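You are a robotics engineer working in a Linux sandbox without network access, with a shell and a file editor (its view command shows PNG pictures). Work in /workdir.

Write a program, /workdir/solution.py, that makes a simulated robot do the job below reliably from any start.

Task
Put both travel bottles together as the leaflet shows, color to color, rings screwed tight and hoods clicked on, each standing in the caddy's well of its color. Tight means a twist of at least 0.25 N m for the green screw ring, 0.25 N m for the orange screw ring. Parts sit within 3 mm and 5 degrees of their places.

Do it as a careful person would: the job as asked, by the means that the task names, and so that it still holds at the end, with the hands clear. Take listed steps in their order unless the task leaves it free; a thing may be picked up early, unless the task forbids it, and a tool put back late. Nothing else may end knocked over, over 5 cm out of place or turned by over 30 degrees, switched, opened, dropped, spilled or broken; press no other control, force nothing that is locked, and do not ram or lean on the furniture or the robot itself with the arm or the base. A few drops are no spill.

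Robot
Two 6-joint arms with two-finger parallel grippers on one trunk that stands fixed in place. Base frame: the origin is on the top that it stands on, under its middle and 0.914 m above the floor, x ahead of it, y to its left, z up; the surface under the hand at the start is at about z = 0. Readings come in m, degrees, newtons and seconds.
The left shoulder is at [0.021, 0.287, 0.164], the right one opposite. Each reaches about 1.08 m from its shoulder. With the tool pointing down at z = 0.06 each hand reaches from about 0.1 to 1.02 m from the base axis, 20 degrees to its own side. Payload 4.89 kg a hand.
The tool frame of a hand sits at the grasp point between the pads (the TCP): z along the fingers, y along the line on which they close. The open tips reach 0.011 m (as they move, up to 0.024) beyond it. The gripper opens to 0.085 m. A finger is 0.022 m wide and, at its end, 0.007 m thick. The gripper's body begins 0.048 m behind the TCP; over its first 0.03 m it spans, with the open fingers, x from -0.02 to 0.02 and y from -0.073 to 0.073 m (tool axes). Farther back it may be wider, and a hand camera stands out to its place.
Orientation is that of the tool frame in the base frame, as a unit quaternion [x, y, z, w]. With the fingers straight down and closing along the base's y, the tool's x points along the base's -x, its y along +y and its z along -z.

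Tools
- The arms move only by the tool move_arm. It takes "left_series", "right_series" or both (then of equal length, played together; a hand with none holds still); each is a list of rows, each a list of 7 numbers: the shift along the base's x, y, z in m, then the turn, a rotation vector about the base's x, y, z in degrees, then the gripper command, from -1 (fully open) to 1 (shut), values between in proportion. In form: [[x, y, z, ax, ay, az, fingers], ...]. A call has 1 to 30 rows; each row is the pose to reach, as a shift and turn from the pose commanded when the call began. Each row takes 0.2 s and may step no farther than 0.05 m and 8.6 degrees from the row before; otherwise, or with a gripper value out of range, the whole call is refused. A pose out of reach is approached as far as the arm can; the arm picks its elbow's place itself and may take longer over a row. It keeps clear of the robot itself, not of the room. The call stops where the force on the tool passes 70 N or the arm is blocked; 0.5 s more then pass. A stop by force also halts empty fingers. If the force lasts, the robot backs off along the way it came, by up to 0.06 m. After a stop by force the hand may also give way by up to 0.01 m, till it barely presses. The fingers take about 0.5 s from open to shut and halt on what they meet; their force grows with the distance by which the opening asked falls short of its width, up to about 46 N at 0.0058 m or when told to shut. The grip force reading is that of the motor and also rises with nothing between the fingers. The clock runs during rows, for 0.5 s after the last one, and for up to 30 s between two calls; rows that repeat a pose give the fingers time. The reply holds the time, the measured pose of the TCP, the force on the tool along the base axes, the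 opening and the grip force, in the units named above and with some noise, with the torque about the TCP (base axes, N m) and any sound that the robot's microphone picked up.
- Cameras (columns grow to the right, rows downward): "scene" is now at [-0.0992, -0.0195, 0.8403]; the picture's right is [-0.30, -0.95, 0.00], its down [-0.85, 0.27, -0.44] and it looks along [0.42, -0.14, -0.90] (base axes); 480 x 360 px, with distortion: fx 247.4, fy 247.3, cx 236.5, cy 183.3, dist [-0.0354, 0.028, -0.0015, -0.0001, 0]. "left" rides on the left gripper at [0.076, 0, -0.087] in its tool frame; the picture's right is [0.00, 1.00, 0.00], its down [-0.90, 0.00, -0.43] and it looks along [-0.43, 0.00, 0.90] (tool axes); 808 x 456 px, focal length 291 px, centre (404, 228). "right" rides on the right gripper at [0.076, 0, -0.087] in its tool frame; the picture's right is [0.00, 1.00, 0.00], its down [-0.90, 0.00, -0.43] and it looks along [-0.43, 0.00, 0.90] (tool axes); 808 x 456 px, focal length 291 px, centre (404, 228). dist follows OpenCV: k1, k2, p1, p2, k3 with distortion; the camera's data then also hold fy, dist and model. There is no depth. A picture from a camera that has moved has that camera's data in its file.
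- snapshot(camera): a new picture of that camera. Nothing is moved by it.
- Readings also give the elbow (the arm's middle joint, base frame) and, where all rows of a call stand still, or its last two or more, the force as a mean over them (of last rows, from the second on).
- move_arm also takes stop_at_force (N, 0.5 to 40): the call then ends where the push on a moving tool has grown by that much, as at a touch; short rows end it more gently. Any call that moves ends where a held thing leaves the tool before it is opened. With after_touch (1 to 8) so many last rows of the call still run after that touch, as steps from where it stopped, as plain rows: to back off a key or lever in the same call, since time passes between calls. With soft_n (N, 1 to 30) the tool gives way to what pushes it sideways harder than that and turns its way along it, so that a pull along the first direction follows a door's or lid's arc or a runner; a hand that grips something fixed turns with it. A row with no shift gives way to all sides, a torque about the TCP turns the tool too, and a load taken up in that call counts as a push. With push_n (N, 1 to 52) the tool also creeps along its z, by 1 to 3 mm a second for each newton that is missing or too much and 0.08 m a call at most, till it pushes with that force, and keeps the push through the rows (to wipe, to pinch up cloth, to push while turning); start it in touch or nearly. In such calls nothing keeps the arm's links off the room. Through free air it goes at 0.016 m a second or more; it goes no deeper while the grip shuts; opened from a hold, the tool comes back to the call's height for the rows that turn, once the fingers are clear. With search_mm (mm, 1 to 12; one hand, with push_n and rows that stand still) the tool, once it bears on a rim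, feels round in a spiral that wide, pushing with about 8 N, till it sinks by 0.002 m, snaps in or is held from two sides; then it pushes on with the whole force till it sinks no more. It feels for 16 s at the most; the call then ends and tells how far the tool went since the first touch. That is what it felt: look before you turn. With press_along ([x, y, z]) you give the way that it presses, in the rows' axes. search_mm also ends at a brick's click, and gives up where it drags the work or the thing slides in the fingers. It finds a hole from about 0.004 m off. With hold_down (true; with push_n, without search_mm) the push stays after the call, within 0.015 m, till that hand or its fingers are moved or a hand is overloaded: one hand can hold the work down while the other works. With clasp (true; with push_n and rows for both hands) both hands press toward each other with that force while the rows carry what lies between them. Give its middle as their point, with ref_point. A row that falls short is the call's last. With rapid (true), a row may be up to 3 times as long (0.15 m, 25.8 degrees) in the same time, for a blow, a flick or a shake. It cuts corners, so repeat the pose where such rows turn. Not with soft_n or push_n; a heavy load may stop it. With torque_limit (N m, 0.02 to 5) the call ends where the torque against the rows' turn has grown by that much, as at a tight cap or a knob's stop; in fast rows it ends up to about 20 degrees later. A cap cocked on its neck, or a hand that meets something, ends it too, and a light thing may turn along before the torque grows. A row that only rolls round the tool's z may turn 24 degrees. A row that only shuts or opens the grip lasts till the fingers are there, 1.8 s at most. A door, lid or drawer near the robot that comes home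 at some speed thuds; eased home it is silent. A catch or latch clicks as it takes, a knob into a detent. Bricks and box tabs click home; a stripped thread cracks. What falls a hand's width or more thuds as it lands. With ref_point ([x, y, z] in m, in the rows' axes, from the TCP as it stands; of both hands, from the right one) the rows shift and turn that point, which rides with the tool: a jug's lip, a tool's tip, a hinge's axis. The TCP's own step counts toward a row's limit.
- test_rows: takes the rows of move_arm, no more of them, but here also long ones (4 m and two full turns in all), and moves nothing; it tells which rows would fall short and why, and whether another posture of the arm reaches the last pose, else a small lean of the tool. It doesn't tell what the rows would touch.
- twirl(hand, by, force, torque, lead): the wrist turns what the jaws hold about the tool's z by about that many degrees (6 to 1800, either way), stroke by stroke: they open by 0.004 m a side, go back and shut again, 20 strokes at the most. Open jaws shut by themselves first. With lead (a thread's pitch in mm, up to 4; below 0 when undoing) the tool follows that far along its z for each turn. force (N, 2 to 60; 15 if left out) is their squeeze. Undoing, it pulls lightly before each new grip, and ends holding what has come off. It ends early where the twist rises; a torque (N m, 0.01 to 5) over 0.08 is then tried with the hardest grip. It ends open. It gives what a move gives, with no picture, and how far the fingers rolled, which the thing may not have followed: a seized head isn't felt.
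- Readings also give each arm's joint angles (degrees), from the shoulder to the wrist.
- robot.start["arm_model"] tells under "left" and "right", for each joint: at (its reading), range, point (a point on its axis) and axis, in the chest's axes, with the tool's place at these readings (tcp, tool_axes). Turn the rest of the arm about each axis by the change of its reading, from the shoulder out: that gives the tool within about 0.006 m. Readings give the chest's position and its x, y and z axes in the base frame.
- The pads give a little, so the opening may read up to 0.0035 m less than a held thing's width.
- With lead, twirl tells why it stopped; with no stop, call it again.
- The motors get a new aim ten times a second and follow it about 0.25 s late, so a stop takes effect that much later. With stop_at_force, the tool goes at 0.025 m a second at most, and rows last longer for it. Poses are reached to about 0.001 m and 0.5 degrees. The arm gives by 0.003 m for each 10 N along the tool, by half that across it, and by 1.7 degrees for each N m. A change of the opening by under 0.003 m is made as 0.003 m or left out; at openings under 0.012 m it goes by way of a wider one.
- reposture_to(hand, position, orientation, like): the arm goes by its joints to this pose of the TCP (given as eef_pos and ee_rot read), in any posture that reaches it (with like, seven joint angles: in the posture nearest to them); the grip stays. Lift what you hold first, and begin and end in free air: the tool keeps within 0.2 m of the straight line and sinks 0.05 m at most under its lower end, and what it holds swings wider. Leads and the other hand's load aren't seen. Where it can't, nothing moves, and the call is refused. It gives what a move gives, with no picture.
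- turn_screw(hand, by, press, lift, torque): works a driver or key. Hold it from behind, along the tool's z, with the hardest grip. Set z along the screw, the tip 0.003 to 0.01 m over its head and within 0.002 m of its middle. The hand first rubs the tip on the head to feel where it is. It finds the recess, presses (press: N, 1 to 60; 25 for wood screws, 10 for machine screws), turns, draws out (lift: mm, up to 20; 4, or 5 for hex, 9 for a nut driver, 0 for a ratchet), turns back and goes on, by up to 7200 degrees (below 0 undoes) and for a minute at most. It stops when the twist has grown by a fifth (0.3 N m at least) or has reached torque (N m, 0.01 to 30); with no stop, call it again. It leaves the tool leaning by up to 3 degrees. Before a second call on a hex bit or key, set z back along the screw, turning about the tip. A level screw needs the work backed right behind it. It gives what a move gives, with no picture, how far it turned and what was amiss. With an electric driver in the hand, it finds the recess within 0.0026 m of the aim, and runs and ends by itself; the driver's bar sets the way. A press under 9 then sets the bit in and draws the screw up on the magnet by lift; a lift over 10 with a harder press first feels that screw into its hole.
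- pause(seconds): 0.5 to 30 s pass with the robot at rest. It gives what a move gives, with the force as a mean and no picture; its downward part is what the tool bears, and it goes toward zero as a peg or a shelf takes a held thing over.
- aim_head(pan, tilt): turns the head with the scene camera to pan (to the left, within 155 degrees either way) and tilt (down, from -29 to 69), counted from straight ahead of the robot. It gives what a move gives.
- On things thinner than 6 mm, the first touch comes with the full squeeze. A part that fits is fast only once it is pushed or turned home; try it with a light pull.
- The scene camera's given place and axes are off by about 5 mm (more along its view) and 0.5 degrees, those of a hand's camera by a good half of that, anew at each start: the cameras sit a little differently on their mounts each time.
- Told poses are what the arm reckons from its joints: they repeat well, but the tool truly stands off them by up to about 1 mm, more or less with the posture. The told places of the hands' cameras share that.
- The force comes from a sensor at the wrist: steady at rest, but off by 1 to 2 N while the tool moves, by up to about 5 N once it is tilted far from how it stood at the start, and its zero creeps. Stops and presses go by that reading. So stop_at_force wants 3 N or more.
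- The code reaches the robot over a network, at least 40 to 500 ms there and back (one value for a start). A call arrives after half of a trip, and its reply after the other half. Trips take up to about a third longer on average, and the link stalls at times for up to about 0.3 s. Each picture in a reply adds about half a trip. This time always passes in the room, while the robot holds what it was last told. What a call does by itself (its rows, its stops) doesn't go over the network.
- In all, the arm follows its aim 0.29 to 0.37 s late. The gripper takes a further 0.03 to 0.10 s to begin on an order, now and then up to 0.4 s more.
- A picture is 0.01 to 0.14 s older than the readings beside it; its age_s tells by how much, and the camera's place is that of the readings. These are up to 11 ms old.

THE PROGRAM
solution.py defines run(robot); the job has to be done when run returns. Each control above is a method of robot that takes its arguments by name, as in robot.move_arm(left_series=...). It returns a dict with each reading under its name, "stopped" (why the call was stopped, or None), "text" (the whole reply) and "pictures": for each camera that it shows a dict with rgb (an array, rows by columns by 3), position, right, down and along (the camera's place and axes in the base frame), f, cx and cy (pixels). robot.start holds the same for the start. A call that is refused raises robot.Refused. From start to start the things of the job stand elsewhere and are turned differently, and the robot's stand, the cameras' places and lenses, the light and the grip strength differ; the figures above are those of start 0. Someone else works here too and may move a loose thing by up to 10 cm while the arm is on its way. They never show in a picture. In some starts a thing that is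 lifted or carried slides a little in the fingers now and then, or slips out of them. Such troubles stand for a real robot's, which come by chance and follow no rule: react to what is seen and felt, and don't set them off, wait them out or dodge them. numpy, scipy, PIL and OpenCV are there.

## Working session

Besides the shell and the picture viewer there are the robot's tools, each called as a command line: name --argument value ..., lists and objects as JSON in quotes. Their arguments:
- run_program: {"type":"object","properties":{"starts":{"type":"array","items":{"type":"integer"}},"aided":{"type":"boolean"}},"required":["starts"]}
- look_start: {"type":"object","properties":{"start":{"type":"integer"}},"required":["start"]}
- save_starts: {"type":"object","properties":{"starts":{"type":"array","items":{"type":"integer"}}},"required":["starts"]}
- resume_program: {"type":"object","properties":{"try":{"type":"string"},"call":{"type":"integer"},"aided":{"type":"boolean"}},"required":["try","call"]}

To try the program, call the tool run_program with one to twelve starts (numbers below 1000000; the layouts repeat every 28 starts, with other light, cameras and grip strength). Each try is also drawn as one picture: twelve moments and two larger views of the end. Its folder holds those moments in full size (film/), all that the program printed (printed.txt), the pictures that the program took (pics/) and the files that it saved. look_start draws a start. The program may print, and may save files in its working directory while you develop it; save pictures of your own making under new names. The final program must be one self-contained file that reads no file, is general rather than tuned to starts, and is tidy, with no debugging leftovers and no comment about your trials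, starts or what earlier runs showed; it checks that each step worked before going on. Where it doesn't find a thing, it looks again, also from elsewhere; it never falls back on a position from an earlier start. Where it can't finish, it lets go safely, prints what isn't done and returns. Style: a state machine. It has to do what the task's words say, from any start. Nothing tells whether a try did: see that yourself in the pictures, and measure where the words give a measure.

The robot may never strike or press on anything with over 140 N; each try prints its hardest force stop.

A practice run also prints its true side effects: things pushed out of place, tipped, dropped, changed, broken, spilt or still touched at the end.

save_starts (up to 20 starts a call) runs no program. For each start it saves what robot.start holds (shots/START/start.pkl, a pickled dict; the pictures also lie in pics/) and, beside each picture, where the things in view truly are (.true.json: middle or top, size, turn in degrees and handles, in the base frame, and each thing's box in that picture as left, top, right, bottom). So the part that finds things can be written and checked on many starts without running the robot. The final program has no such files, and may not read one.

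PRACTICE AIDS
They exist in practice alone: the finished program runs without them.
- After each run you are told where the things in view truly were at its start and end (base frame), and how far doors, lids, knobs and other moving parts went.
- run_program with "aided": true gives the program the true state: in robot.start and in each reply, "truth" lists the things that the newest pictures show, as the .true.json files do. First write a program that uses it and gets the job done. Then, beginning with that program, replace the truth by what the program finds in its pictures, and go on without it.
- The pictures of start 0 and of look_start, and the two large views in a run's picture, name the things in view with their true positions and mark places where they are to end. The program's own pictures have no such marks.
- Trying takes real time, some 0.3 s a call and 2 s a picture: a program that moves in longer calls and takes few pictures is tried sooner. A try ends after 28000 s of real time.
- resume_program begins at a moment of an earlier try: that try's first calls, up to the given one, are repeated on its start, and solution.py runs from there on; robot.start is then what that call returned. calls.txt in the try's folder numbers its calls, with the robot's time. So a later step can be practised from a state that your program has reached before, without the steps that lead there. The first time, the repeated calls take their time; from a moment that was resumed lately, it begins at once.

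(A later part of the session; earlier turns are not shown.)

run_program --starts '[1,2,13,16,17,19,20,22,23,27]' --aided true

```text
start 1: the program ran to its end; ended at 701 s after 380 calls; force stops 0; side effects: none; picture: runs/025_start1/film.png
truly, at the start (base frame, m): bottle caddy middle [0.422, 0.147, 0.019], turned -142.0 degrees; green travel bottle middle [0.17, 0.049, 0.053], turned -76.0 degrees; bottle vent middle [0.249, 0.137, 0.036], turned 90.0 degrees; bottle teat middle [0.165, 0.156, 0.02], turned 87.0 degrees; orange travel bottle middle [0.22, 0.343, 0.053], turned 115.0 degrees; bottle vent middle [0.264, -0.069, 0.036], turned 72.0 degrees; bottle teat middle [0.206, 0.221, 0.02], turned 13.0 degrees; green screw ring middle [0.183, -0.117, 0.01], turned -86.0 degrees; green bottle hood middle [0.037, -0.164, 0.028], turned -104.0 degrees; orange bottle hood middle [0.37, -0.278, 0.028], turned 5.0 degrees; label printer plug middle [0.63, 0.04, 0.068], turned 90.0 degrees; bottle leaflet middle [0.429, 0.525, 0.133], turned -90.0 degrees; stretch wrap roll middle [0.7, -0.15, 0.075], turned 90.0 degrees; scanner cradle plug middle [0.63, 0.28, 0.068], turned 90.0 degrees; label roll cover middle [0.828, 0.02, 0.111], turned to -0.0 degrees (shut 0.0, open 100.0); drying stand middle [0.38, -0.075, 0.034], turned -90.0 degrees
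truly, at the end (base frame, m): bottle caddy middle [0.421, 0.147, 0.019], turned -142.0 degrees; green travel bottle middle [0.461, 0.178, 0.059], turned -34.0 degrees; bottle vent middle [0.382, 0.116, 0.089], turned 78.0 degrees; orange travel bottle middle [0.382, 0.116, 0.059], turned 82.0 degrees; green screw ring middle [0.461, 0.178, 0.108], turned 122.0 degrees; green bottle hood middle [0.461, 0.178, 0.131], turned -125.0 degrees; orange screw ring middle [0.382, 0.116, 0.108], turned -33.0 degrees; orange bottle hood middle [0.382, 0.116, 0.131], turned 34.0 degrees; pothos cutting middle [0.446, -0.586, 0.115], turned 90.0 degrees; bottle leaflet middle [0.429, 0.525, 0.133], turned -90.0 degrees; glass plant bowl middle [0.445, -0.6, 0.063], turned 90.0 degrees
truly, parts that move: label roll cover turns from 0 (shut) to 100 (open) degrees: -0 at the start, -0 to -0 on the way, -0 at the end; label text dial turns from -60 (shut) to 60 (open) degrees: -60 at the start, -60 to -60 on the way, -60 at the end; scan button slides from 0 (shut) to 2 (open) mm: -0 at the start, -0 to -0 on the way, -0 at the end
Setback: the left hand was stopped on its way out: stopped in row 6 (left hand): the held thing left the tool; the commanded pose is now the measured one.
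Both bottles are put together and stand in their wells.

start 2: the program ran to its end; ended at 861 s after 471 calls; force stops 0; side effects: none; picture: runs/025_start2/film.png
truly, at the start (base frame, m): bottle caddy middle [0.498, -0.031, 0.019], turned -166.0 degrees; green travel bottle middle [0.514, -0.398, 0.053], turned 158.0 degrees; bottle vent middle [0.14, -0.242, 0.036], turned -93.0 degrees; bottle teat middle [0.276, -0.001, 0.02], turned 79.0 degrees; orange travel bottle middle [0.253, 0.089, 0.053], turned 48.0 degrees; bottle vent middle [0.315, -0.215, 0.036], turned -76.0 degrees; bottle teat middle [0.23, 0.182, 0.02], turned 151.0 degrees; green screw ring middle [0.229, -0.24, 0.01], turned 158.0 degrees; green bottle hood middle [0.29, -0.117, 0.028], turned 131.0 degrees; orange screw ring middle [0.247, 0.274, 0.01], turned 107.0 degrees; orange bottle hood middle [0.353, -0.456, 0.028], turned 88.0 degrees; scanner cradle plug middle [0.68, 0.08, 0.068], turned 90.0 degrees; scanner cradle cord middle [0.738, 0.073, 0.011]; card terminal plug middle [0.68, 0.3, 0.068], turned 90.0 degrees; stretch wrap roll middle [0.75, -0.35, 0.075], turned 90.0 degrees; label printer plug middle [0.68, -0.16, 0.068], turned 90.0 degrees
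truly, at the end (base frame, m): bottle caddy middle [0.499, -0.032, 0.019], turned -166.0 degrees; green travel bottle middle [0.548, -0.02, 0.059], turned -173.0 degrees; bottle vent middle [0.45, -0.044, 0.089], turned -112.0 degrees; orange travel bottle middle [0.451, -0.045, 0.059], turned 12.0 degrees; bottle vent middle [0.547, -0.02, 0.089], turned -55.0 degrees; bottle teat middle [0.45, -0.045, 0.133], turned 133.0 degrees; green screw ring middle [0.548, -0.02, 0.108], turned -8.0 degrees; green bottle hood middle [0.548, -0.02, 0.131], turned 161.0 degrees; orange screw ring middle [0.451, -0.045, 0.108], turned -107.0 degrees; orange bottle hood middle [0.451, -0.045, 0.131], turned 147.0 degrees; bottle leaflet middle [0.412, 0.346, 0.133], turned -91.0 degrees; sealed water bottle middle [0.65, 0.54, 0.101], turned 90.0 degrees; drying stand middle [0.43, -0.275, 0.034], turned -90.0 degrees; pothos cutting middle [0.496, -0.786, 0.115], turned 90.0 degrees; stretch wrap roll middle [0.75, -0.35, 0.075], turned 90.0 degrees
truly, parts that move: label roll cover turns from 0 (shut) to 100 (open) degrees: -0 at the start, -0 to -0 on the way, -0 at the end; scan button slides from 0 (shut) to 2 (open) mm: -0 at the start, -0 to -0 on the way, -0 at the end; serving drawer slides from 0 (shut) to 430 (open) mm: 0 at the start, 0 to 0 on the way, 0 at the end
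Setback: the right arm fell short of a pose.
Setback: the right arm fell short of a pose.
Setback: the grey teat is not where it was.
Both bottles are put together and stand in their wells.

start 13: the program ran to its end; ended at 674 s after 382 calls; force stops 0; side effects: none; picture: runs/025_start13/film.png
truly, at the start (base frame, m): bottle caddy middle [0.418, 0.07, 0.019], turned 93.0 degrees; green travel bottle middle [0.291, 0.107, 0.053], turned -29.0 degrees; bottle vent middle [0.539, -0.044, 0.036], turned 4.0 degrees; bottle teat middle [0.351, -0.288, 0.02], turned -145.0 degrees; orange travel bottle middle [0.27, 0.236, 0.053], turned 26.0 degrees; bottle vent middle [0.304, 0.001, 0.036], turned 126.0 degrees; bottle teat middle [0.249, 0.377, 0.02], turned 28.0 degrees; green bottle hood middle [0.499, -0.262, 0.028], turned -126.0 degrees; orange screw ring middle [0.29, 0.489, 0.01], turned 99.0 degrees; orange bottle hood middle [0.206, 0.01, 0.028], turned -22.0 degrees; bottle leaflet middle [0.493, 0.427, 0.133], turned -88.0 degrees; scanner cradle cord middle [0.738, 0.223, 0.011]; drying stand middle [0.43, -0.125, 0.034], turned -90.0 degrees; stretch wrap roll middle [0.75, -0.2, 0.075], turned 90.0 degrees; card terminal cord middle [0.752, 0.522, 0.009]; barcode scanner middle [0.92, 0.21, 0.036], turned 90.0 degrees
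truly, at the end (base frame, m): bottle caddy middle [0.419, 0.07, 0.019], turned 93.0 degrees; green travel bottle middle [0.422, 0.02, 0.059], turned -62.0 degrees; bottle vent middle [0.421, 0.02, 0.089], turned 5.0 degrees; orange travel bottle middle [0.417, 0.119, 0.059], turned 9.0 degrees; green screw ring middle [0.422, 0.02, 0.108], turned 14.0 degrees; green bottle hood middle [0.422, 0.02, 0.131], turned -77.0 degrees; orange screw ring middle [0.417, 0.119, 0.108], turned -154.0 degrees; orange bottle hood middle [0.417, 0.119, 0.131], turned 7.0 degrees; bottle leaflet middle [0.493, 0.427, 0.133], turned -88.0 degrees; pothos cutting middle [0.496, -0.636, 0.115], turned 90.0 degrees; glass plant bowl middle [0.495, -0.65, 0.063], turned 90.0 degrees
truly, parts that move: label roll cover turns from 0 (shut) to 100 (open) degrees: -0 at the start, -0 to -0 on the way, -0 at the end; scan button slides from 0 (shut) to 2 (open) mm: -0 at the start, -0 to -0 on the way, -0 at the end
Setback: the green bottle is not where it was.
Setback: the right hand was stopped on its way out: stopped in row 6 (right hand): the held thing left the tool; the commanded pose is now the measured one.
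Both bottles are put together and stand in their wells.

start 16: the program ran to its end; ended at 1134 s after 645 calls; force stops 0; side effects: none; picture: runs/025_start16/film.png
truly, at the start (base frame, m): bottle caddy middle [0.333, 0.085, 0.019], turned -84.0 degrees; bottle vent middle [0.479, -0.279, 0.036], turned 105.0 degrees; bottle teat middle [0.229, 0.132, 0.02], turned -45.0 degrees; orange travel bottle middle [0.214, 0.335, 0.053], turned 23.0 degrees; bottle vent middle [0.491, 0.156, 0.036], turned 65.0 degrees; bottle teat middle [0.31, 0.261, 0.02], turned 129.0 degrees; green screw ring middle [0.143, -0.212, 0.01], turned -17.0 degrees; green bottle hood middle [0.313, -0.293, 0.028], turned -64.0 degrees; orange screw ring middle [0.311, 0.448, 0.01], turned 47.0 degrees; orange bottle hood middle [0.154, -0.115, 0.028], turned -132.0 degrees; scanner cradle plug middle [0.68, 0.23, 0.068], turned 90.0 degrees; drying stand middle [0.43, -0.125, 0.034], turned -90.0 degrees; stretch wrap roll middle [0.75, -0.2, 0.075], turned 90.0 degrees; label printer plug middle [0.68, -0.01, 0.068], turned 90.0 degrees; card terminal plug middle [0.68, 0.45, 0.068], turned 90.0 degrees; scanner cradle cord middle [0.738, 0.223, 0.011]
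truly, at the end (base frame, m): bottle caddy middle [0.335, 0.083, 0.019], turned -84.0 degrees; green travel bottle middle [0.33, 0.133, 0.059], turned -120.0 degrees; bottle vent middle [0.341, 0.032, 0.089], turned -175.0 degrees; orange travel bottle middle [0.341, 0.033, 0.059], turned -25.0 degrees; green screw ring middle [0.33, 0.133, 0.108], turned 153.0 degrees; green bottle hood middle [0.33, 0.133, 0.131], turned -3.0 degrees; orange screw ring middle [0.341, 0.033, 0.108], turned 139.0 degrees; orange bottle hood middle [0.341, 0.033, 0.131], turned -101.0 degrees; bottle leaflet middle [0.484, 0.471, 0.133], turned -90.0 degrees; pothos cutting middle [0.496, -0.636, 0.115], turned 90.0 degrees; glass plant bowl middle [0.495, -0.65, 0.063], turned 90.0 degrees; sealed water bottle middle [0.65, 0.69, 0.101], turned 90.0 degrees
truly, parts that move: label roll cover turns from 0 (shut) to 100 (open) degrees: -0 at the start, -0 to -0 on the way, -0 at the end; scan button slides from 0 (shut) to 2 (open) mm: -0 at the start, -0 to -0 on the way, -0 at the end; wrap top drawer slides from 0 (shut) to 430 (open) mm: 0 at the start, 0 to 0 on the way, 0 at the end; serving drawer slides from 0 (shut) to 430 (open) mm: 0 at the start, 0 to 0 on the way, 0 at the end; wrap second drawer slides from 0 (shut) to 430 (open) mm: 0 at the start, 0 to 0 on the way, 0 at the end
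Setback: the green bottle is not where it was.
Setback: the green bottle is not where it was.
Setback: the orange bottle stopped 31 mm short of its place.
Setback: the orange well is not where it was.
Setback: the orange well is not where it was.
Setback: the orange bottle stopped 29 mm short of its place.
Setback: I cannot find the orange ring.
Setback: the blue vent is not where it was.
Setback: the orange ring is not where it was.
Setback: the right arm was stopped on its way: stopped in row 3 (right hand): the held thing left the tool; the commanded pose is now the measured one.
Setback: the green hood stopped 17 mm short of its place.
Both bottles are put together and stand in their wells.

start 17: the program ran to its end; ended at 946 s after 468 calls; force stops 0; side effects: none; picture: runs/025_start17/film.png
truly, at the start (base frame, m): bottle caddy middle [0.333, 0.085, 0.019], turned -86.0 degrees; green travel bottle middle [0.316, -0.289, 0.053], turned 171.0 degrees; bottle vent middle [0.25, -0.087, 0.036], turned -156.0 degrees; bottle teat middle [0.499, 0.053, 0.02], turned -58.0 degrees; bottle vent middle [0.323, -0.125, 0.036], turned 55.0 degrees; bottle teat middle [0.327, 0.231, 0.02], turned -26.0 degrees; green screw ring middle [0.41, -0.288, 0.01], turned 76.0 degrees; green bottle hood middle [0.124, 0.066, 0.028], turned 150.0 degrees; orange screw ring middle [0.174, 0.204, 0.01], turned 164.0 degrees; orange bottle hood middle [0.148, -0.076, 0.028], turned -113.0 degrees; bottle leaflet middle [0.5, 0.44, 0.133], turned -90.0 degrees; drying stand middle [0.43, -0.125, 0.034], turned -90.0 degrees; label printer cord middle [0.752, -0.018, 0.011]; stretch wrap roll middle [0.75, -0.2, 0.075], turned 90.0 degrees; sealed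 water bottle middle [0.65, 0.69, 0.101], turned 90.0 degrees; label roll cover middle [0.878, -0.03, 0.111], turned to -0.0 degrees (shut 0.0, open 100.0)
truly, at the end (base frame, m): bottle caddy middle [0.334, 0.084, 0.019], turned -86.0 degrees; green travel bottle middle [0.332, 0.133, 0.059], turned -165.0 degrees; orange travel bottle middle [0.338, 0.034, 0.059], turned 37.0 degrees; bottle vent middle [0.338, 0.034, 0.089], turned 54.0 degrees; green screw ring middle [0.332, 0.133, 0.108], turned -71.0 degrees; green bottle hood middle [0.332, 0.133, 0.131], turned -178.0 degrees; orange screw ring middle [0.338, 0.034, 0.108], turned -30.0 degrees; orange bottle hood middle [0.338, 0.034, 0.131], turned -82.0 degrees; bottle leaflet middle [0.5, 0.44, 0.133], turned -90.0 degrees; pothos cutting middle [0.496, -0.636, 0.115], turned 90.0 degrees; glass plant bowl middle [0.495, -0.65, 0.063], turned 90.0 degrees
truly, parts that move: label roll cover turns from 0 (shut) to 100 (open) degrees: -0 at the start, -0 to -0 on the way, -0 at the end; wrap top drawer slides from 0 (shut) to 430 (open) mm: 0 at the start, 0 to 0 on the way, 0 at the end
Setback: the green bottle is not where it was.
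Setback: the orange bottle stopped 34 mm short of its place.
Setback: the orange bottle stopped 34 mm short of its place.
Setback: the right hand was stopped on its way out: stopped in row 2 (right hand): the held thing left the tool; the commanded pose is now the measured one.
Both bottles are put together and stand in their wells.

start 19: the program ran to its end; ended at 930 s after 505 calls; force stops 0; side effects: none; picture: runs/025_start19/film.png
truly, at the start (base frame, m): bottle caddy middle [0.378, 0.065, 0.019], turned 46.0 degrees; green travel bottle middle [0.261, -0.099, 0.053], turned -116.0 degrees; bottle vent middle [0.12, -0.281, 0.036], turned 33.0 degrees; bottle teat middle [0.119, -0.034, 0.02], turned -29.0 degrees; orange travel bottle middle [0.281, 0.234, 0.053], turned 122.0 degrees; bottle vent middle [0.453, -0.211, 0.016], turned 11.0 degrees; bottle teat middle [0.043, 0.24, 0.02], turned 143.0 degrees; green screw ring middle [0.23, -0.204, 0.01], turned -16.0 degrees; green bottle hood middle [0.176, 0.083, 0.028], turned -156.0 degrees; orange screw ring middle [0.17, 0.263, 0.01], turned 13.0 degrees; orange bottle hood middle [0.395, -0.289, 0.028], turned 158.0 degrees; card terminal plug middle [0.68, 0.45, 0.068], turned 90.0 degrees; scanner cradle plug middle [0.68, 0.23, 0.068], turned 90.0 degrees; bottle leaflet middle [0.471, 0.472, 0.133], turned -85.0 degrees; drying stand middle [0.415, -0.128, 0.034], turned -87.0 degrees; scanner cradle cord middle [0.738, 0.223, 0.011]
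truly, at the end (base frame, m): bottle caddy middle [0.379, 0.066, 0.019], turned 45.0 degrees; green travel bottle middle [0.345, 0.031, 0.059], turned -100.0 degrees; bottle vent middle [0.345, 0.031, 0.089], turned 25.0 degrees; orange travel bottle middle [0.415, 0.101, 0.059], turned 106.0 degrees; bottle vent middle [0.416, 0.101, 0.089], turned 161.0 degrees; green screw ring middle [0.345, 0.031, 0.108], turned 171.0 degrees; green bottle hood middle [0.345, 0.031, 0.131], turned -176.0 degrees; orange screw ring middle [0.415, 0.101, 0.108], turned 161.0 degrees; orange bottle hood middle [0.415, 0.101, 0.131], turned -173.0 degrees; bottle leaflet middle [0.471, 0.472, 0.133], turned -85.0 degrees; pothos cutting middle [0.496, -0.636, 0.115], turned 90.0 degrees; glass plant bowl middle [0.495, -0.65, 0.063], turned 90.0 degrees
truly, parts that move: label roll cover turns from 0 (shut) to 100 (open) degrees: -0 at the start, -0 to -0 on the way, -0 at the end
Setback: the orange well is not where it was.
Setback: the orange well is not where it was.
Setback: the orange well is not where it was.
Setback: the orange well is not where it was.
Setback: the orange well is not where it was.
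Setback: the orange well is not where it was.
Both bottles are put together and stand in their wells.

start 20: the program ran to its end; ended at 641 s after 344 calls; force stops 0; side effects: none; picture: runs/025_start20/film.png
truly, at the start (base frame, m): bottle caddy middle [0.242, 0.016, 0.019], turned -11.0 degrees; green travel bottle middle [0.503, 0.024, 0.053], turned -25.0 degrees; bottle vent middle [0.369, -0.331, 0.036], turned 14.0 degrees; bottle teat middle [0.405, -0.005, 0.02], turned -107.0 degrees; orange travel bottle middle [0.086, 0.091, 0.053], turned 77.0 degrees; bottle vent middle [0.551, -0.157, 0.036], turned 30.0 degrees; bottle teat middle [0.281, 0.362, 0.02], turned 132.0 degrees; green screw ring middle [0.268, -0.341, 0.01], turned -54.0 degrees; green bottle hood middle [0.208, -0.138, 0.028], turned -179.0 degrees; orange screw ring middle [0.27, 0.142, 0.01], turned 127.0 degrees; orange bottle hood middle [0.306, -0.146, 0.028], turned -69.0 degrees; drying stand middle [0.43, -0.225, 0.034], turned -90.0 degrees; bottle leaflet middle [0.497, 0.326, 0.133], turned -92.0 degrees; stretch wrap roll middle [0.75, -0.3, 0.075], turned 90.0 degrees; packing tape roll middle [0.78, -0.42, 0.024], turned 90.0 degrees; scanner cradle cord middle [0.738, 0.123, 0.011]
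truly, at the end (base frame, m): bottle caddy middle [0.244, 0.017, 0.019], turned -11.0 degrees; green travel bottle middle [0.196, 0.026, 0.059], turned -12.0 degrees; bottle vent middle [0.196, 0.026, 0.089], turned 75.0 degrees; orange travel bottle middle [0.294, 0.007, 0.059], turned 42.0 degrees; bottle vent middle [0.294, 0.007, 0.089], turned 56.0 degrees; green screw ring middle [0.196, 0.026, 0.108], turned 121.0 degrees; green bottle hood middle [0.196, 0.026, 0.131], turned -171.0 degrees; orange screw ring middle [0.294, 0.007, 0.108], turned -76.0 degrees; orange bottle hood middle [0.294, 0.007, 0.131], turned -59.0 degrees; bottle leaflet middle [0.497, 0.326, 0.133], turned -92.0 degrees; sealed water bottle middle [0.65, 0.59, 0.101], turned 90.0 degrees; pothos cutting middle [0.496, -0.736, 0.115], turned 90.0 degrees; drying stand middle [0.43, -0.225, 0.034], turned -90.0 degrees; glass plant bowl middle [0.495, -0.75, 0.063], turned 90.0 degrees
truly, parts that move: label roll cover turns from 0 (shut) to 100 (open) degrees: -0 at the start, -0 to -0 on the way, -0 at the end; scan button slides from 0 (shut) to 2 (open) mm: -0 at the start, -0 to -0 on the way, -0 at the end; serving drawer slides from 0 (shut) to 430 (open) mm: 0 at the start, 0 to 0 on the way, 0 at the end; wrap top drawer slides from 0 (shut) to 430 (open) mm: 0 at the start, 0 to 0 on the way, 0 at the end; wrap second drawer slides from 0 (shut) to 430 (open) mm: 0 at the start, 0 to 0 on the way, 0 at the end
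Setback: the grey teat stopped 6 mm short of its place.
Both bottles are put together and stand in their wells.

start 22: the program ran to its end; ended at 661 s after 340 calls; force stops 0; side effects: none; picture: runs/025_start22/film.png
truly, at the start (base frame, m): bottle caddy middle [0.296, 0.103, 0.019], turned -104.0 degrees; green travel bottle middle [0.274, -0.074, 0.053], turned -19.0 degrees; bottle vent middle [0.148, -0.048, 0.036], turned -25.0 degrees; bottle teat middle [0.526, 0.079, 0.02], turned -161.0 degrees; orange travel bottle middle [0.19, 0.377, 0.053], turned 124.0 degrees; bottle vent middle [0.219, -0.265, 0.036], turned 126.0 degrees; bottle teat middle [0.291, 0.286, 0.02], turned -97.0 degrees; green screw ring middle [0.344, -0.181, 0.01], turned 58.0 degrees; green bottle hood middle [0.288, -0.363, 0.028], turned -108.0 degrees; orange screw ring middle [0.285, 0.427, 0.01], turned -4.0 degrees; orange bottle hood middle [0.112, -0.172, 0.028], turned -36.0 degrees; card terminal plug middle [0.68, 0.45, 0.068], turned 90.0 degrees; bottle leaflet middle [0.491, 0.385, 0.133], turned -93.0 degrees; scanner cradle plug middle [0.68, 0.23, 0.068], turned 90.0 degrees; label printer plug middle [0.68, -0.01, 0.068], turned 90.0 degrees; card terminal cord middle [0.752, 0.522, 0.009]
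truly, at the end (base frame, m): bottle caddy middle [0.297, 0.103, 0.019], turned -104.0 degrees; green travel bottle middle [0.31, 0.151, 0.059], turned 5.0 degrees; bottle vent middle [0.31, 0.151, 0.089], turned 12.0 degrees; orange travel bottle middle [0.285, 0.054, 0.059], turned 64.0 degrees; bottle vent middle [0.285, 0.055, 0.089], turned 151.0 degrees; bottle teat middle [0.285, 0.055, 0.133], turned -149.0 degrees; green bottle hood middle [0.31, 0.151, 0.131], turned -63.0 degrees; orange screw ring middle [0.285, 0.054, 0.108], turned 88.0 degrees; orange bottle hood middle [0.285, 0.054, 0.131], turned -45.0 degrees; bottle leaflet middle [0.491, 0.385, 0.133], turned -93.0 degrees; pothos cutting middle [0.496, -0.636, 0.115], turned 90.0 degrees; glass plant bowl middle [0.495, -0.65, 0.063], turned 90.0 degrees; sealed water bottle middle [0.65, 0.69, 0.101], turned 90.0 degrees
truly, parts that move: label roll cover turns from 0 (shut) to 100 (open) degrees: -0 at the start, -0 to -0 on the way, -0 at the end; scan button slides from 0 (shut) to 2 (open) mm: -0 at the start, -0 to -0 on the way, -0 at the end; serving drawer slides from 0 (shut) to 430 (open) mm: 0 at the start, 0 to 0 on the way, 0 at the end; wrap second drawer slides from 0 (shut) to 430 (open) mm: 0 at the start, 0 to 0 on the way, 0 at the end
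Both bottles are put together and stand in their wells.

start 23: the program ran to its end; ended at 591 s after 336 calls; force stops 0; side effects: none; picture: runs/025_start23/film.png
truly, at the start (base frame, m): bottle caddy middle [0.271, 0.014, 0.019], turned 90.0 degrees; green travel bottle middle [0.397, 0.074, 0.053], turned -108.0 degrees; bottle vent middle [0.344, -0.133, 0.036], turned 41.0 degrees; orange travel bottle middle [0.117, 0.132, 0.053], turned 79.0 degrees; bottle vent middle [0.5, -0.05, 0.036], turned 5.0 degrees; bottle teat middle [0.27, 0.164, 0.02], turned -55.0 degrees; green screw ring middle [0.549, -0.213, 0.01], turned -27.0 degrees; green bottle hood middle [0.124, -0.245, 0.028], turned -176.0 degrees; orange bottle hood middle [0.249, -0.231, 0.028], turned -74.0 degrees; bottle leaflet middle [0.492, 0.371, 0.133], turned -88.0 degrees; pothos cutting middle [0.496, -0.686, 0.115], turned 90.0 degrees; scanner cradle cord middle [0.738, 0.173, 0.011]; stretch wrap roll middle [0.75, -0.25, 0.075], turned 90.0 degrees; packing tape roll middle [0.78, -0.37, 0.024], turned 90.0 degrees; glass plant bowl middle [0.495, -0.7, 0.063], turned 90.0 degrees; drying stand middle [0.43, -0.175, 0.034], turned -90.0 degrees
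truly, at the end (base frame, m): bottle caddy middle [0.272, 0.012, 0.019], turned 90.0 degrees; green travel bottle middle [0.273, -0.037, 0.059], turned -143.0 degrees; bottle vent middle [0.273, -0.037, 0.089], turned 29.0 degrees; bottle teat middle [0.271, 0.064, 0.133], turned -59.0 degrees; orange travel bottle middle [0.272, 0.063, 0.059], turned 81.0 degrees; bottle vent middle [0.272, 0.063, 0.089], turned 28.0 degrees; bottle teat middle [0.273, -0.037, 0.133], turned -89.0 degrees; green screw ring middle [0.273, -0.037, 0.108], turned 176.0 degrees; green bottle hood middle [0.273, -0.037, 0.131], turned -165.0 degrees; orange screw ring middle [0.272, 0.063, 0.108], turned 108.0 degrees; orange bottle hood middle [0.272, 0.063, 0.131], turned -35.0 degrees; bottle leaflet middle [0.492, 0.371, 0.133], turned -88.0 degrees; pothos cutting middle [0.496, -0.686, 0.115], turned 90.0 degrees; sealed water bottle middle [0.65, 0.64, 0.101], turned 90.0 degrees; glass plant bowl middle [0.495, -0.7, 0.063], turned 90.0 degrees
truly, parts that move: label roll cover turns from 0 (shut) to 100 (open) degrees: -0 at the start, -0 to -0 on the way, -0 at the end; scan button slides from 0 (shut) to 2 (open) mm: -0 at the start, -0 to -0 on the way, -0 at the end; wrap top drawer slides from 0 (shut) to 430 (open) mm: 0 at the start, 0 to 0 on the way, 0 at the end; serving drawer slides from 0 (shut) to 430 (open) mm: 0 at the start, 0 to 0 on the way, 0 at the end; wrap second drawer slides from 0 (shut) to 430 (open) mm: 0 at the start, 0 to 0 on the way, 0 at the end
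Both bottles are put together and stand in their wells.

start 27: the program ran to its end; ended at 677 s after 343 calls; force stops 0; side effects: none; picture: runs/025_start27/film.png
truly, at the start (base frame, m): bottle caddy middle [0.323, -0.045, 0.019], turned 143.0 degrees; bottle vent middle [0.491, -0.016, 0.036], turned -24.0 degrees; bottle teat middle [0.235, -0.421, 0.02], turned -61.0 degrees; orange travel bottle middle [0.271, 0.199, 0.053], turned -115.0 degrees; bottle teat middle [0.313, 0.282, 0.02], turned 112.0 degrees; green screw ring middle [0.566, -0.197, 0.01], turned 18.0 degrees; green bottle hood middle [0.487, -0.376, 0.028], turned -42.0 degrees; orange screw ring middle [0.153, 0.241, 0.01], turned -166.0 degrees; orange bottle hood middle [0.314, -0.288, 0.028], turned 167.0 degrees; bottle leaflet middle [0.498, 0.278, 0.133], turned -89.0 degrees; drying stand middle [0.43, -0.225, 0.034], turned -90.0 degrees; stretch wrap roll middle [0.75, -0.3, 0.075], turned 90.0 degrees; card terminal cord middle [0.752, 0.422, 0.009]; label printer cord middle [0.752, -0.118, 0.011]
truly, at the end (base frame, m): bottle caddy middle [0.324, -0.046, 0.019], turned 143.0 degrees; green travel bottle middle [0.365, -0.076, 0.059], turned -2.0 degrees; bottle vent middle [0.364, -0.076, 0.089], turned -42.0 degrees; orange travel bottle middle [0.285, -0.016, 0.059], turned -136.0 degrees; bottle vent middle [0.284, -0.017, 0.089], turned 162.0 degrees; green screw ring middle [0.365, -0.076, 0.108], turned -149.0 degrees; green bottle hood middle [0.365, -0.076, 0.131], turned -2.0 degrees; orange screw ring middle [0.285, -0.016, 0.108], turned -14.0 degrees; orange bottle hood middle [0.285, -0.016, 0.131], turned 178.0 degrees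; bottle leaflet middle [0.498, 0.278, 0.133], turned -89.0 degrees; pothos cutting middle [0.496, -0.736, 0.115], turned 90.0 degrees; drying stand middle [0.43, -0.225, 0.034], turned -90.0 degrees; glass plant bowl middle [0.495, -0.75, 0.063], turned 90.0 degrees
truly, parts that move: label roll cover turns from 0 (shut) to 100 (open) degrees: -0 at the start, -0 to -0 on the way, -0 at the end; label text dial turns from -60 (shut) to 60 (open) degrees: -60 at the start, -60 to -60 on the way, -60 at the end; scan button slides from 0 (shut) to 2 (open) mm: -0 at the start, -0 to -0 on the way, -0 at the end; label printer print button slides from 0 (shut) to 2 (open) mm: -0 at the start, -0 to -0 on the way, -0 at the end
Both bottles are put together and stand in their wells.
```

```bash
cd /workdir; sort -k2 -n tmp/mem.txt | tail -2; echo; grep -B4 'TROUBLE' runs/025_start2/log.txt | cut -c1-330; echo ======; grep -v '^   #' runs/025_start19/log.txt | sed -n 1,50p | cut -c1-160
```

```text
   fit  blue vent dof 2 score 1.00 moved 1.5 1.0 0.0 foot 1.5 1.0 0.0 tilt 0.0 ERR 2.0 -0.1 0.5 tilt 0 yaw -93.0
GRASP #115 real 302
   #116 t218 r n1 [1.6 0.9 0.2]  -> 141.7 -242.0 167.1 F 0.4 -0.4 -0.1 Tz 0.00 w 36.7 g 0 q6 -158
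   #117 t222 r n17 [0.1 -0.0 -80.2] {'stop_at_force': 6.0} -> 141.8 -241.8 99.8 F 0.1 -0.3 0.2 Tz 0.00 w 36.4 g 0 q6 -158 right hand out of reach, approached as far as the arm can: row 15 (row 15: the arm would meet the robot's body; short by 0.004 m and 0.0 degrees)
TROUBLE the right arm fell short of a pose
--
   fit  blue vent dof 2 score 1.00 moved 1.4 1.3 0.0 foot 1.4 1.3 0.0 tilt 0.0 ERR 1.5 0.5 0.5 tilt 0 yaw -93.0
GRASP #133 real 338
   #134 t252 r n1 [1.4 1.2 0.1]  -> 141.5 -241.6 166.4 F 0.2 -0.5 0.1 Tz 0.01 w 36.0 g 0 q6 162
   #135 t256 r n16 [-0.0 0.0 -80.0] {'stop_at_force': 6.0} -> 141.9 -241.5 96.9 F -0.1 -0.1 0.2 Tz 0.02 w 36.0 g 0 q6 162 right hand out of reach, approached as far as the arm can: row 15 (row 15: the arm would meet the robot's body; short by 0.005 m and 0.0 degrees)
TROUBLE the right arm fell short of a pose
--
   #198 t384 r n1 [0.4 -0.1 0.0]  -> 276.9 -1.9 108.1 F 0.4 -0.4 0.3 Tz 0.02 w 59.7 g 0 q6 6
   #199 t388 r n17 [0.0 -0.1 -80.0] {'stop_at_force': 6.0} -> 277.3 -2.3 28.1 F -0.1 0.3 0.4 Tz 0.00 w 59.7 g 0 q6 6
   pic 73 #200
   fit  grey teat dof 2 score 0.00 moved 0.0 0.0 0.0 foot 0.0 0.0 0.0 tilt 0.0 ERR -17.1 -88.2 0.0 tilt 0 yaw 71.0
TROUBLE the grey teat is not where it was
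======
SURVEY #0 real 0
CHOOSE #51 real 141
APPROACH #51 real 142
   green bottle 261.4 -98.0 52.5 tilt 0 left lean 0 tries 2  park -18.0 cost 0.5
   pic 25 #53
   fit  green bottle dof 2 score 0.55 moved 1.4 -0.4 0.0 foot 1.4 -0.4 0.0 tilt 0.0 ERR 1.8 0.6 -0.5 tilt 0 yaw -116.0
GRASP #53 real 155
   pic 26 #56
   fit  green bottle dof 2 score 0.75 moved -0.1 -0.3 0.0 foot -0.1 -0.3 0.0 tilt 0.0 ERR 1.7 0.2 -0.5 tilt 0 yaw -116.0
   pic 27 #60
   fit  green bottle dof 3 score 0.78 moved 0.5 -0.3 -0.5 foot 0.5 -0.3 -0.5 tilt 0.2 ERR 1.6 0.0 -0.9 tilt 0 yaw -116.0
   fit  green bottle dof 2 score 0.78 moved 0.4 -0.2 -0.0 foot 0.4 -0.2 -0.0 tilt 0.2 ERR 1.5 0.2 -0.4 tilt 0 yaw -116.0
CARRY #60 real 169
SEAT #61 real 172
   pic 28 #62
   fit  green bottle dof 3 score 0.61 moved 0.0 -0.2 -0.4 foot 0.0 -0.2 -0.4 tilt 0.2 ERR 1.3 1.0 -0.6 tilt 0 yaw -95.0
   fit  green bottle dof 2 score 0.61 moved -0.1 -0.1 0.0 foot -0.1 -0.1 0.0 tilt 0.2 ERR 1.2 1.1 -0.2 tilt 0 yaw -95.0
   fit  green well dof 2 score 0.91 moved 1.3 -0.4 0.0 foot 1.3 -0.4 0.0 tilt 0.0 ERR 0.8 0.8 0.0 tilt 0 yaw 46.0
VERIFY #67 real 186
   pic 29 #68
   fit  green well dof 2 score 0.91 moved -0.8 0.5 0.0 foot -0.8 0.5 0.0 tilt 0.0 ERR -0.0 1.3 0.0 tilt 0 yaw 46.0
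   fit  green bottle dof 2 score 0.98 moved 0.5 -0.1 0.0 foot 0.5 -0.1 0.0 tilt 0.0 ERR 0.8 1.2 -0.5 tilt 0 yaw -96.0
   sits green bottle True 
CHOOSE #68 real 187
APPROACH #68 real 190
   orange bottle 281.2 235.5 52.5 tilt 0 left lean 0 tries 2  park -18.0 cost 0.7
   pic 30 #70
   fit  orange bottle dof 2 score 0.57 moved 0.9 -0.2 0.0 foot 0.9 -0.2 0.0 tilt 0.0 ERR 1.0 1.3 -0.5 tilt 0 yaw 122.0
GRASP #70 real 193
   pic 31 #73
   fit  orange bottle dof 2 score 0.85 moved -0.3 -0.4 0.0 foot -0.3 -0.4 0.0 tilt 0.0 ERR 0.7 0.9 -0.5 tilt 0 yaw 122.0
   pic 32 #77
   fit  orange bottle dof 3 score 0.85 moved 0.2 0.9 -0.0 foot 0.2 0.9 -0.0 tilt 0.2 ERR 1.1 0.7 0.3 tilt 0 yaw 122.0
   fit  orange bottle dof 2 score 0.85 moved 0.2 0.9 0.0 foot 0.2 0.9 0.0 tilt 0.2 ERR 1.1 0.7 0.3 tilt 0 yaw 122.0
CARRY #77 real 204
SEAT #78 real 207
   pic 33 #79
   fit  orange bottle dof 3 score 0.79 moved -0.4 0.6 0.6 foot -0.4 0.6 0.6 tilt 0.3 ERR 1.2 1.0 0.4 tilt 0 yaw 112.0
   fit  orange bottle dof 2 score 0.79 moved -0.1 0.5 -0.0 foot -0.1 0.5 -0.0 tilt 0.3 ERR 1.4 1.0 -0.2 tilt 0 yaw 112.0
   fit  orange well dof 2 score 0.86 moved 1.2 -0.1 0.0 foot 1.2 -0.1 0.0 tilt 0.0 ERR 0.8 0.9 0.0 tilt 0 yaw 46.0
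VERIFY #84 real 220
   pic 34 #85
   fit  orange well dof 2 score 0.87 moved 0.2 -0.2 0.0 foot 0.2 -0.2 0.0 tilt 0.0 ERR 1.0 0.6 0.0 tilt 0 yaw 46.0
   fit  orange bottle dof 2 score 0.86 moved -0.8 0.5 0.0 foot -0.8 0.5 0.0 tilt 0.0 ERR 1.0 1.1 -0.5 tilt 0 yaw 112.0
   sits orange bottle True 
CHOOSE #85 real 220
APPROACH #85 real 221
   blue vent 120.0 -279.5 36.5 tilt 0 right lean 30 tries 2  park -18.0 cost 2.2
   pic 35 #89
   fit  blue vent dof 2 score 0.93 moved -1.1 -1.2 0.0 foot -1.1 -1.2 0.0 tilt 0.0 ERR -1.1 0.3 0.5 tilt 0 yaw 33.0sort: cannot read: tmp/mem.txt: No such file or directory
```

```bash
cd /workdir; grep -v '^   #' runs/025_start16/log.txt | sed -n 1,100p | cut -c1-150; echo =====; grep -B9 'TROUBLE.*short' runs/025_start17/log.txt | cut -c1-200
```

```text
SURVEY #0 real 0
   search orange ring  0.79 310.7 446.8 9.5 tilt 0
   sits orange bottle False 
   search orange ring H 0.79 310.7 446.8 9.5 tilt 0
CHOOSE #53 real 182
APPROACH #53 real 186
   green bottle 329.6 -176.0 52.5 tilt 0 left lean 0 tries 2  park -18.0 cost 0.6
   pic 25 #55
   fit  green bottle dof 2 score 0.42 moved -0.1 -0.5 0.0 foot -0.1 -0.5 0.0 tilt 0.0 ERR -0.5 -1.5 -0.5 tilt 0 yaw -138.0
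TROUBLE the green bottle is not where it was
RECOVER #55 real 198
SEARCH #55 real 198
   search green bottle  0.99 329.4 -175.8 52.5 tilt 0
   search orange bottle  0.56 427.1 295.3 27.5 tilt 90
   sits orange bottle False 
   search orange bottle H 0.75 282.4 355.7 28.1 tilt 89
CHOOSE #81 real 247
APPROACH #81 real 248
   green bottle 329.4 -175.8 52.5 tilt 0 right lean 0 tries 2  park -18.0 cost 0.6
   pic 38 #83
   fit  green bottle dof 2 score 0.43 moved -0.8 -0.7 0.0 foot -0.8 -0.7 0.0 tilt 0.0 ERR -1.4 -1.5 -0.5 tilt 0 yaw -138.0
TROUBLE the green bottle is not where it was
RECOVER #83 real 257
SEARCH #83 real 257
   search green bottle  0.91 329.1 -176.0 52.5 tilt 0
CHOOSE #125 real 341
APPROACH #125 real 343
   green bottle 330.0 -175.9 52.5 tilt 0 right lean 0 tries 2  park -18.0 cost 0.7
   pic 58 #127
   fit  green bottle dof 2 score 0.56 moved -1.5 -0.8 0.0 foot -1.5 -0.8 0.0 tilt 0.0 ERR -1.5 -1.7 -0.5 tilt 0 yaw -138.0
GRASP #127 real 354
   pic 59 #130
   fit  green bottle dof 2 score 0.78 moved 0.1 -0.6 0.0 foot 0.1 -0.6 0.0 tilt 0.0 ERR -1.3 -2.3 -0.5 tilt 0 yaw -138.0
   pic 60 #134
   fit  green bottle dof 3 score 0.79 moved 0.8 -0.3 -1.8 foot 0.8 -0.3 -1.8 tilt 0.0 ERR -0.1 -1.3 -1.6 tilt 0 yaw -139.0
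CARRY #134 real 365
SEAT #135 real 370
   pic 61 #136
   fit  green bottle dof 3 score 0.87 moved -0.8 -0.4 0.2 foot -0.8 -0.4 0.2 tilt 0.3 ERR -0.3 -2.5 -2.0 tilt 0 yaw -109.0
   fit  green bottle dof 2 score 0.87 moved -0.8 -0.3 -0.0 foot -0.8 -0.3 -0.0 tilt 0.3 ERR -0.2 -2.5 -2.1 tilt 0 yaw -109.0
   fit  green well dof 2 score 0.84 moved -0.4 -0.9 0.0 foot -0.4 -0.9 0.0 tilt 0.0 ERR -0.1 -2.1 0.0 tilt 0 yaw -84.0
VERIFY #141 real 383
   pic 62 #142
   fit  green well dof 2 score 0.91 moved 0.6 2.7 0.0 foot 0.6 2.7 0.0 tilt 0.0 ERR 0.6 0.5 0.0 tilt 0 yaw -84.0
   fit  green bottle dof 2 score 0.98 moved -0.6 -3.2 0.0 foot -0.6 -3.2 0.0 tilt 0.0 ERR -0.3 -3.0 -0.5 tilt 0 yaw -109.0
   sits green bottle True 
CHOOSE #142 real 384
APPROACH #142 real 384
   orange bottle 282.2 355.9 28.1 tilt 89 left lean 60 tries 2  park -18.0 cost 6.7
   pic 63 #146
   fit  orange bottle dof 3 score 0.74 moved 0.7 0.4 0.0 foot 0.8 0.2 0.0 tilt 89.4 ERR 0.9 -0.7 0.1 tilt 90 yaw 109.0
GRASP #146 real 392
   pic 64 #149
   fit  orange bottle dof 3 score 0.85 moved -0.3 0.2 0.0 foot -0.2 0.1 0.0 tilt 89.4 ERR 0.6 -0.5 0.1 tilt 90 yaw 109.0
   pic 65 #153
   fit  orange bottle dof 3 score 0.93 moved -1.0 -0.7 -1.3 foot -1.0 -0.7 -1.3 tilt 89.4 ERR 0.4 -0.3 -0.5 tilt 90 yaw 109.0
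   fit  orange bottle dof 2 score 0.91 moved -1.0 -0.8 0.0 foot -1.0 -0.8 0.0 tilt 89.4 ERR 0.4 -0.4 0.8 tilt 90 yaw 109.0
CARRY #153 real 404
SEAT #156 real 415
   pic 66 #157
   fit  orange bottle dof 3 score 0.88 moved 0.3 0.9 0.8 foot 0.3 0.9 0.8 tilt 0.3 ERR 0.8 -0.0 1.0 tilt 0 yaw 61.0
   fit  orange bottle dof 2 score 0.84 moved -1.3 -1.1 -0.0 foot -1.3 -1.1 -0.0 tilt 0.3 ERR -0.8 -2.0 0.2 tilt 0 yaw 61.0
   fit  orange well dof 2 score 0.77 moved 1.7 2.1 0.0 foot 1.7 2.1 0.0 tilt 0.0 ERR 1.8 0.7 0.0 tilt 0 yaw -84.0
TROUBLE the orange bottle stopped 31 mm short of its place
RECOVER #159 real 421
CHOOSE #160 real 423
CARRY #160 real 423
SEAT #161 real 425
   pic 67 #162
   fit  orange bottle dof 3 score 0.90 moved 0.5 2.4 1.0 foot 0.5 2.4 1.0 tilt 0.4 ERR 0.7 0.2 1.6 tilt 0 yaw 82.0
   fit  orange bottle dof 2 score 0.84 moved -0.9 -1.4 0.0 foot -0.9 -1.4 0.0 tilt 0.4 ERR -0.8 -3.6 0.5 tilt 0 yaw 82.0
   fit  orange well dof 2 score -1.00 moved -6.6 -6.1 0.0 foot -6.6 -6.1 0.0 tilt 0.0 ERR -4.8 -5.4 0.0 tilt 0 yaw -84.0
TROUBLE the orange well is not where it was
RECOVER #162 real 427
CHOOSE #162 real 427
SEARCH #162 real 427
CHOOSE #177 real 471
CARRY #177 real 471
SEAT #181 real 492
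   pic 74 #182
   fit  orange bottle dof 3 score 0.86 moved 2.9 2.0 -0.5 foot 2.9 2.0 -0.5 tilt 0.2 ERR 0.8 -0.6 0.3 tilt 2 yaw 55.0
   fit  orange bottle dof 2 score 0.85 moved 2.4 1.4 -0.0 foot 2.4 1.4 -0.0 tilt 0.2 ERR 0.2 -1.1 0.8 tilt 2 yaw 55.0
   fit  orange well dof 2 score -1.00 moved 0.0 0.0 0.0 foot 0.0 0.0 0.0 tilt 0.0 ERR 0.0 -1.5 0.0 tilt 0 yaw -84.0
TROUBLE the orange well is not where it was
RECOVER #182 real 493
CHOOSE #182 real 493
SEARCH #182 real 493
CHOOSE #197 real 535
CARRY #197 real 535
SEAT #200 real 552
   pic 81 #201
   fit  orange bottle dof 3 score 0.89 moved 1.7 0.6 -1.9 foot 1.7 0.6 -1.9 tilt 0.4 ERR 1.1 -1.0 -0.7 tilt 5 yaw 45.0
   fit  orange well dof 2 score 0.72 moved 3.0 2.3 0.0 foot 3.0 2.3 0.0 tilt 0.0 ERR 3.0 0.3 0.0 tilt 0 yaw -84.0
TROUBLE the orange bottle stopped 29 mm short of its place
RECOVER #203 real 560
CHOOSE #204 real 562
CARRY #204 real 562
SET_DOWN #206 real 570
SEARCH #209 real 583
   search orange ring  0.49 312.1 437.7 9.5 tilt 0
=====
CARRY #112 real 325
   #113 t229 l n16 [144.7 -341.4 232.4]  -> 389.5 100.2 346.1 F -0.1 -0.8 -0.9 Tz 0.03 w 53.0 g 17 q6 31
   #114 t232 l n7 [-59.5 -68.3 -183.0]  -> 329.8 32.0 163.9 F -0.5 -0.6 1.3 Tz 0.05 w 53.0 g 17 q6 75
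SEAT #114 real 338
   pic 46 #115
   fit  orange bottle dof 3 score 0.24 moved -0.0 1.1 -4.0 foot -0.0 1.1 -4.0 tilt 0.2 ERR -8.5 -1.9 -1.8 tilt 42 yaw -140.0
   fit  orange well dof 2 score 0.90 moved 1.0 0.1 0.0 foot 1.0 0.1 0.0 tilt 0.0 ERR 0.2 -0.9 0.0 tilt 0 yaw -86.0
   #116 t233 l n1 [1.1 0.1 -0.2]  -> 331.0 32.3 162.6 F -1.0 -0.9 0.6 Tz 0.07 w 53.0 g 17 q6 74
   #117 t236 l n15 [0.0 -0.0 -73.9] {'stop_at_force': 6.0} -> 330.5 32.0 117.6 F -1.9 -1.0 2.3 Tz 0.02 w 53.0 g 17 q6 74 stopped in row 12 (left hand): the force on the tool changed by as much as was 
TROUBLE the orange bottle stopped 34 mm short of its place
--
   #119 t244 l n22 [84.5 -1.9 78.2]  -> 416.2 30.9 241.8 F -0.7 0.6 -0.3 Tz -0.06 w 53.0 g 17 q6 -86
   #120 t246 l n5 [4.6 13.0 30.1]  -> 420.8 43.8 272.3 F -1.2 0.8 0.2 Tz -0.09 w 53.0 g 17 q6 -119
   #121 t249 l n8 [-77.8 -10.4 -108.5]  -> 342.9 33.1 163.1 F 0.4 0.9 -2.5 Tz 0.12 w 53.0 g 17 q6 -165
SEAT #121 real 370
   pic 47 #122
   fit  orange bottle dof 3 score 0.33 moved -2.1 0.4 -4.0 foot -2.1 0.4 -4.0 tilt 0.1 ERR 6.9 -1.4 -2.6 tilt 42 yaw 10.0
   fit  orange well dof 2 score 0.92 moved -2.0 0.8 0.0 foot -2.0 0.8 0.0 tilt 0.0 ERR -1.8 -0.1 0.0 tilt 0 yaw -86.0
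   #123 t251 l n1 [-2.1 0.8 0.0]  -> 340.9 33.9 163.0 F 0.9 1.0 -2.4 Tz 0.15 w 53.0 g 17 q6 -165
   #124 t254 l n15 [-0.1 0.0 -74.0] {'stop_at_force': 6.0} -> 341.6 34.1 117.5 F 1.7 0.5 -1.2 Tz 0.14 w 53.0 g 17 q6 -165 stopped in row 11 (left hand): the force on the tool changed by as much as was
TROUBLE the orange bottle stopped 34 mm short of its place
```

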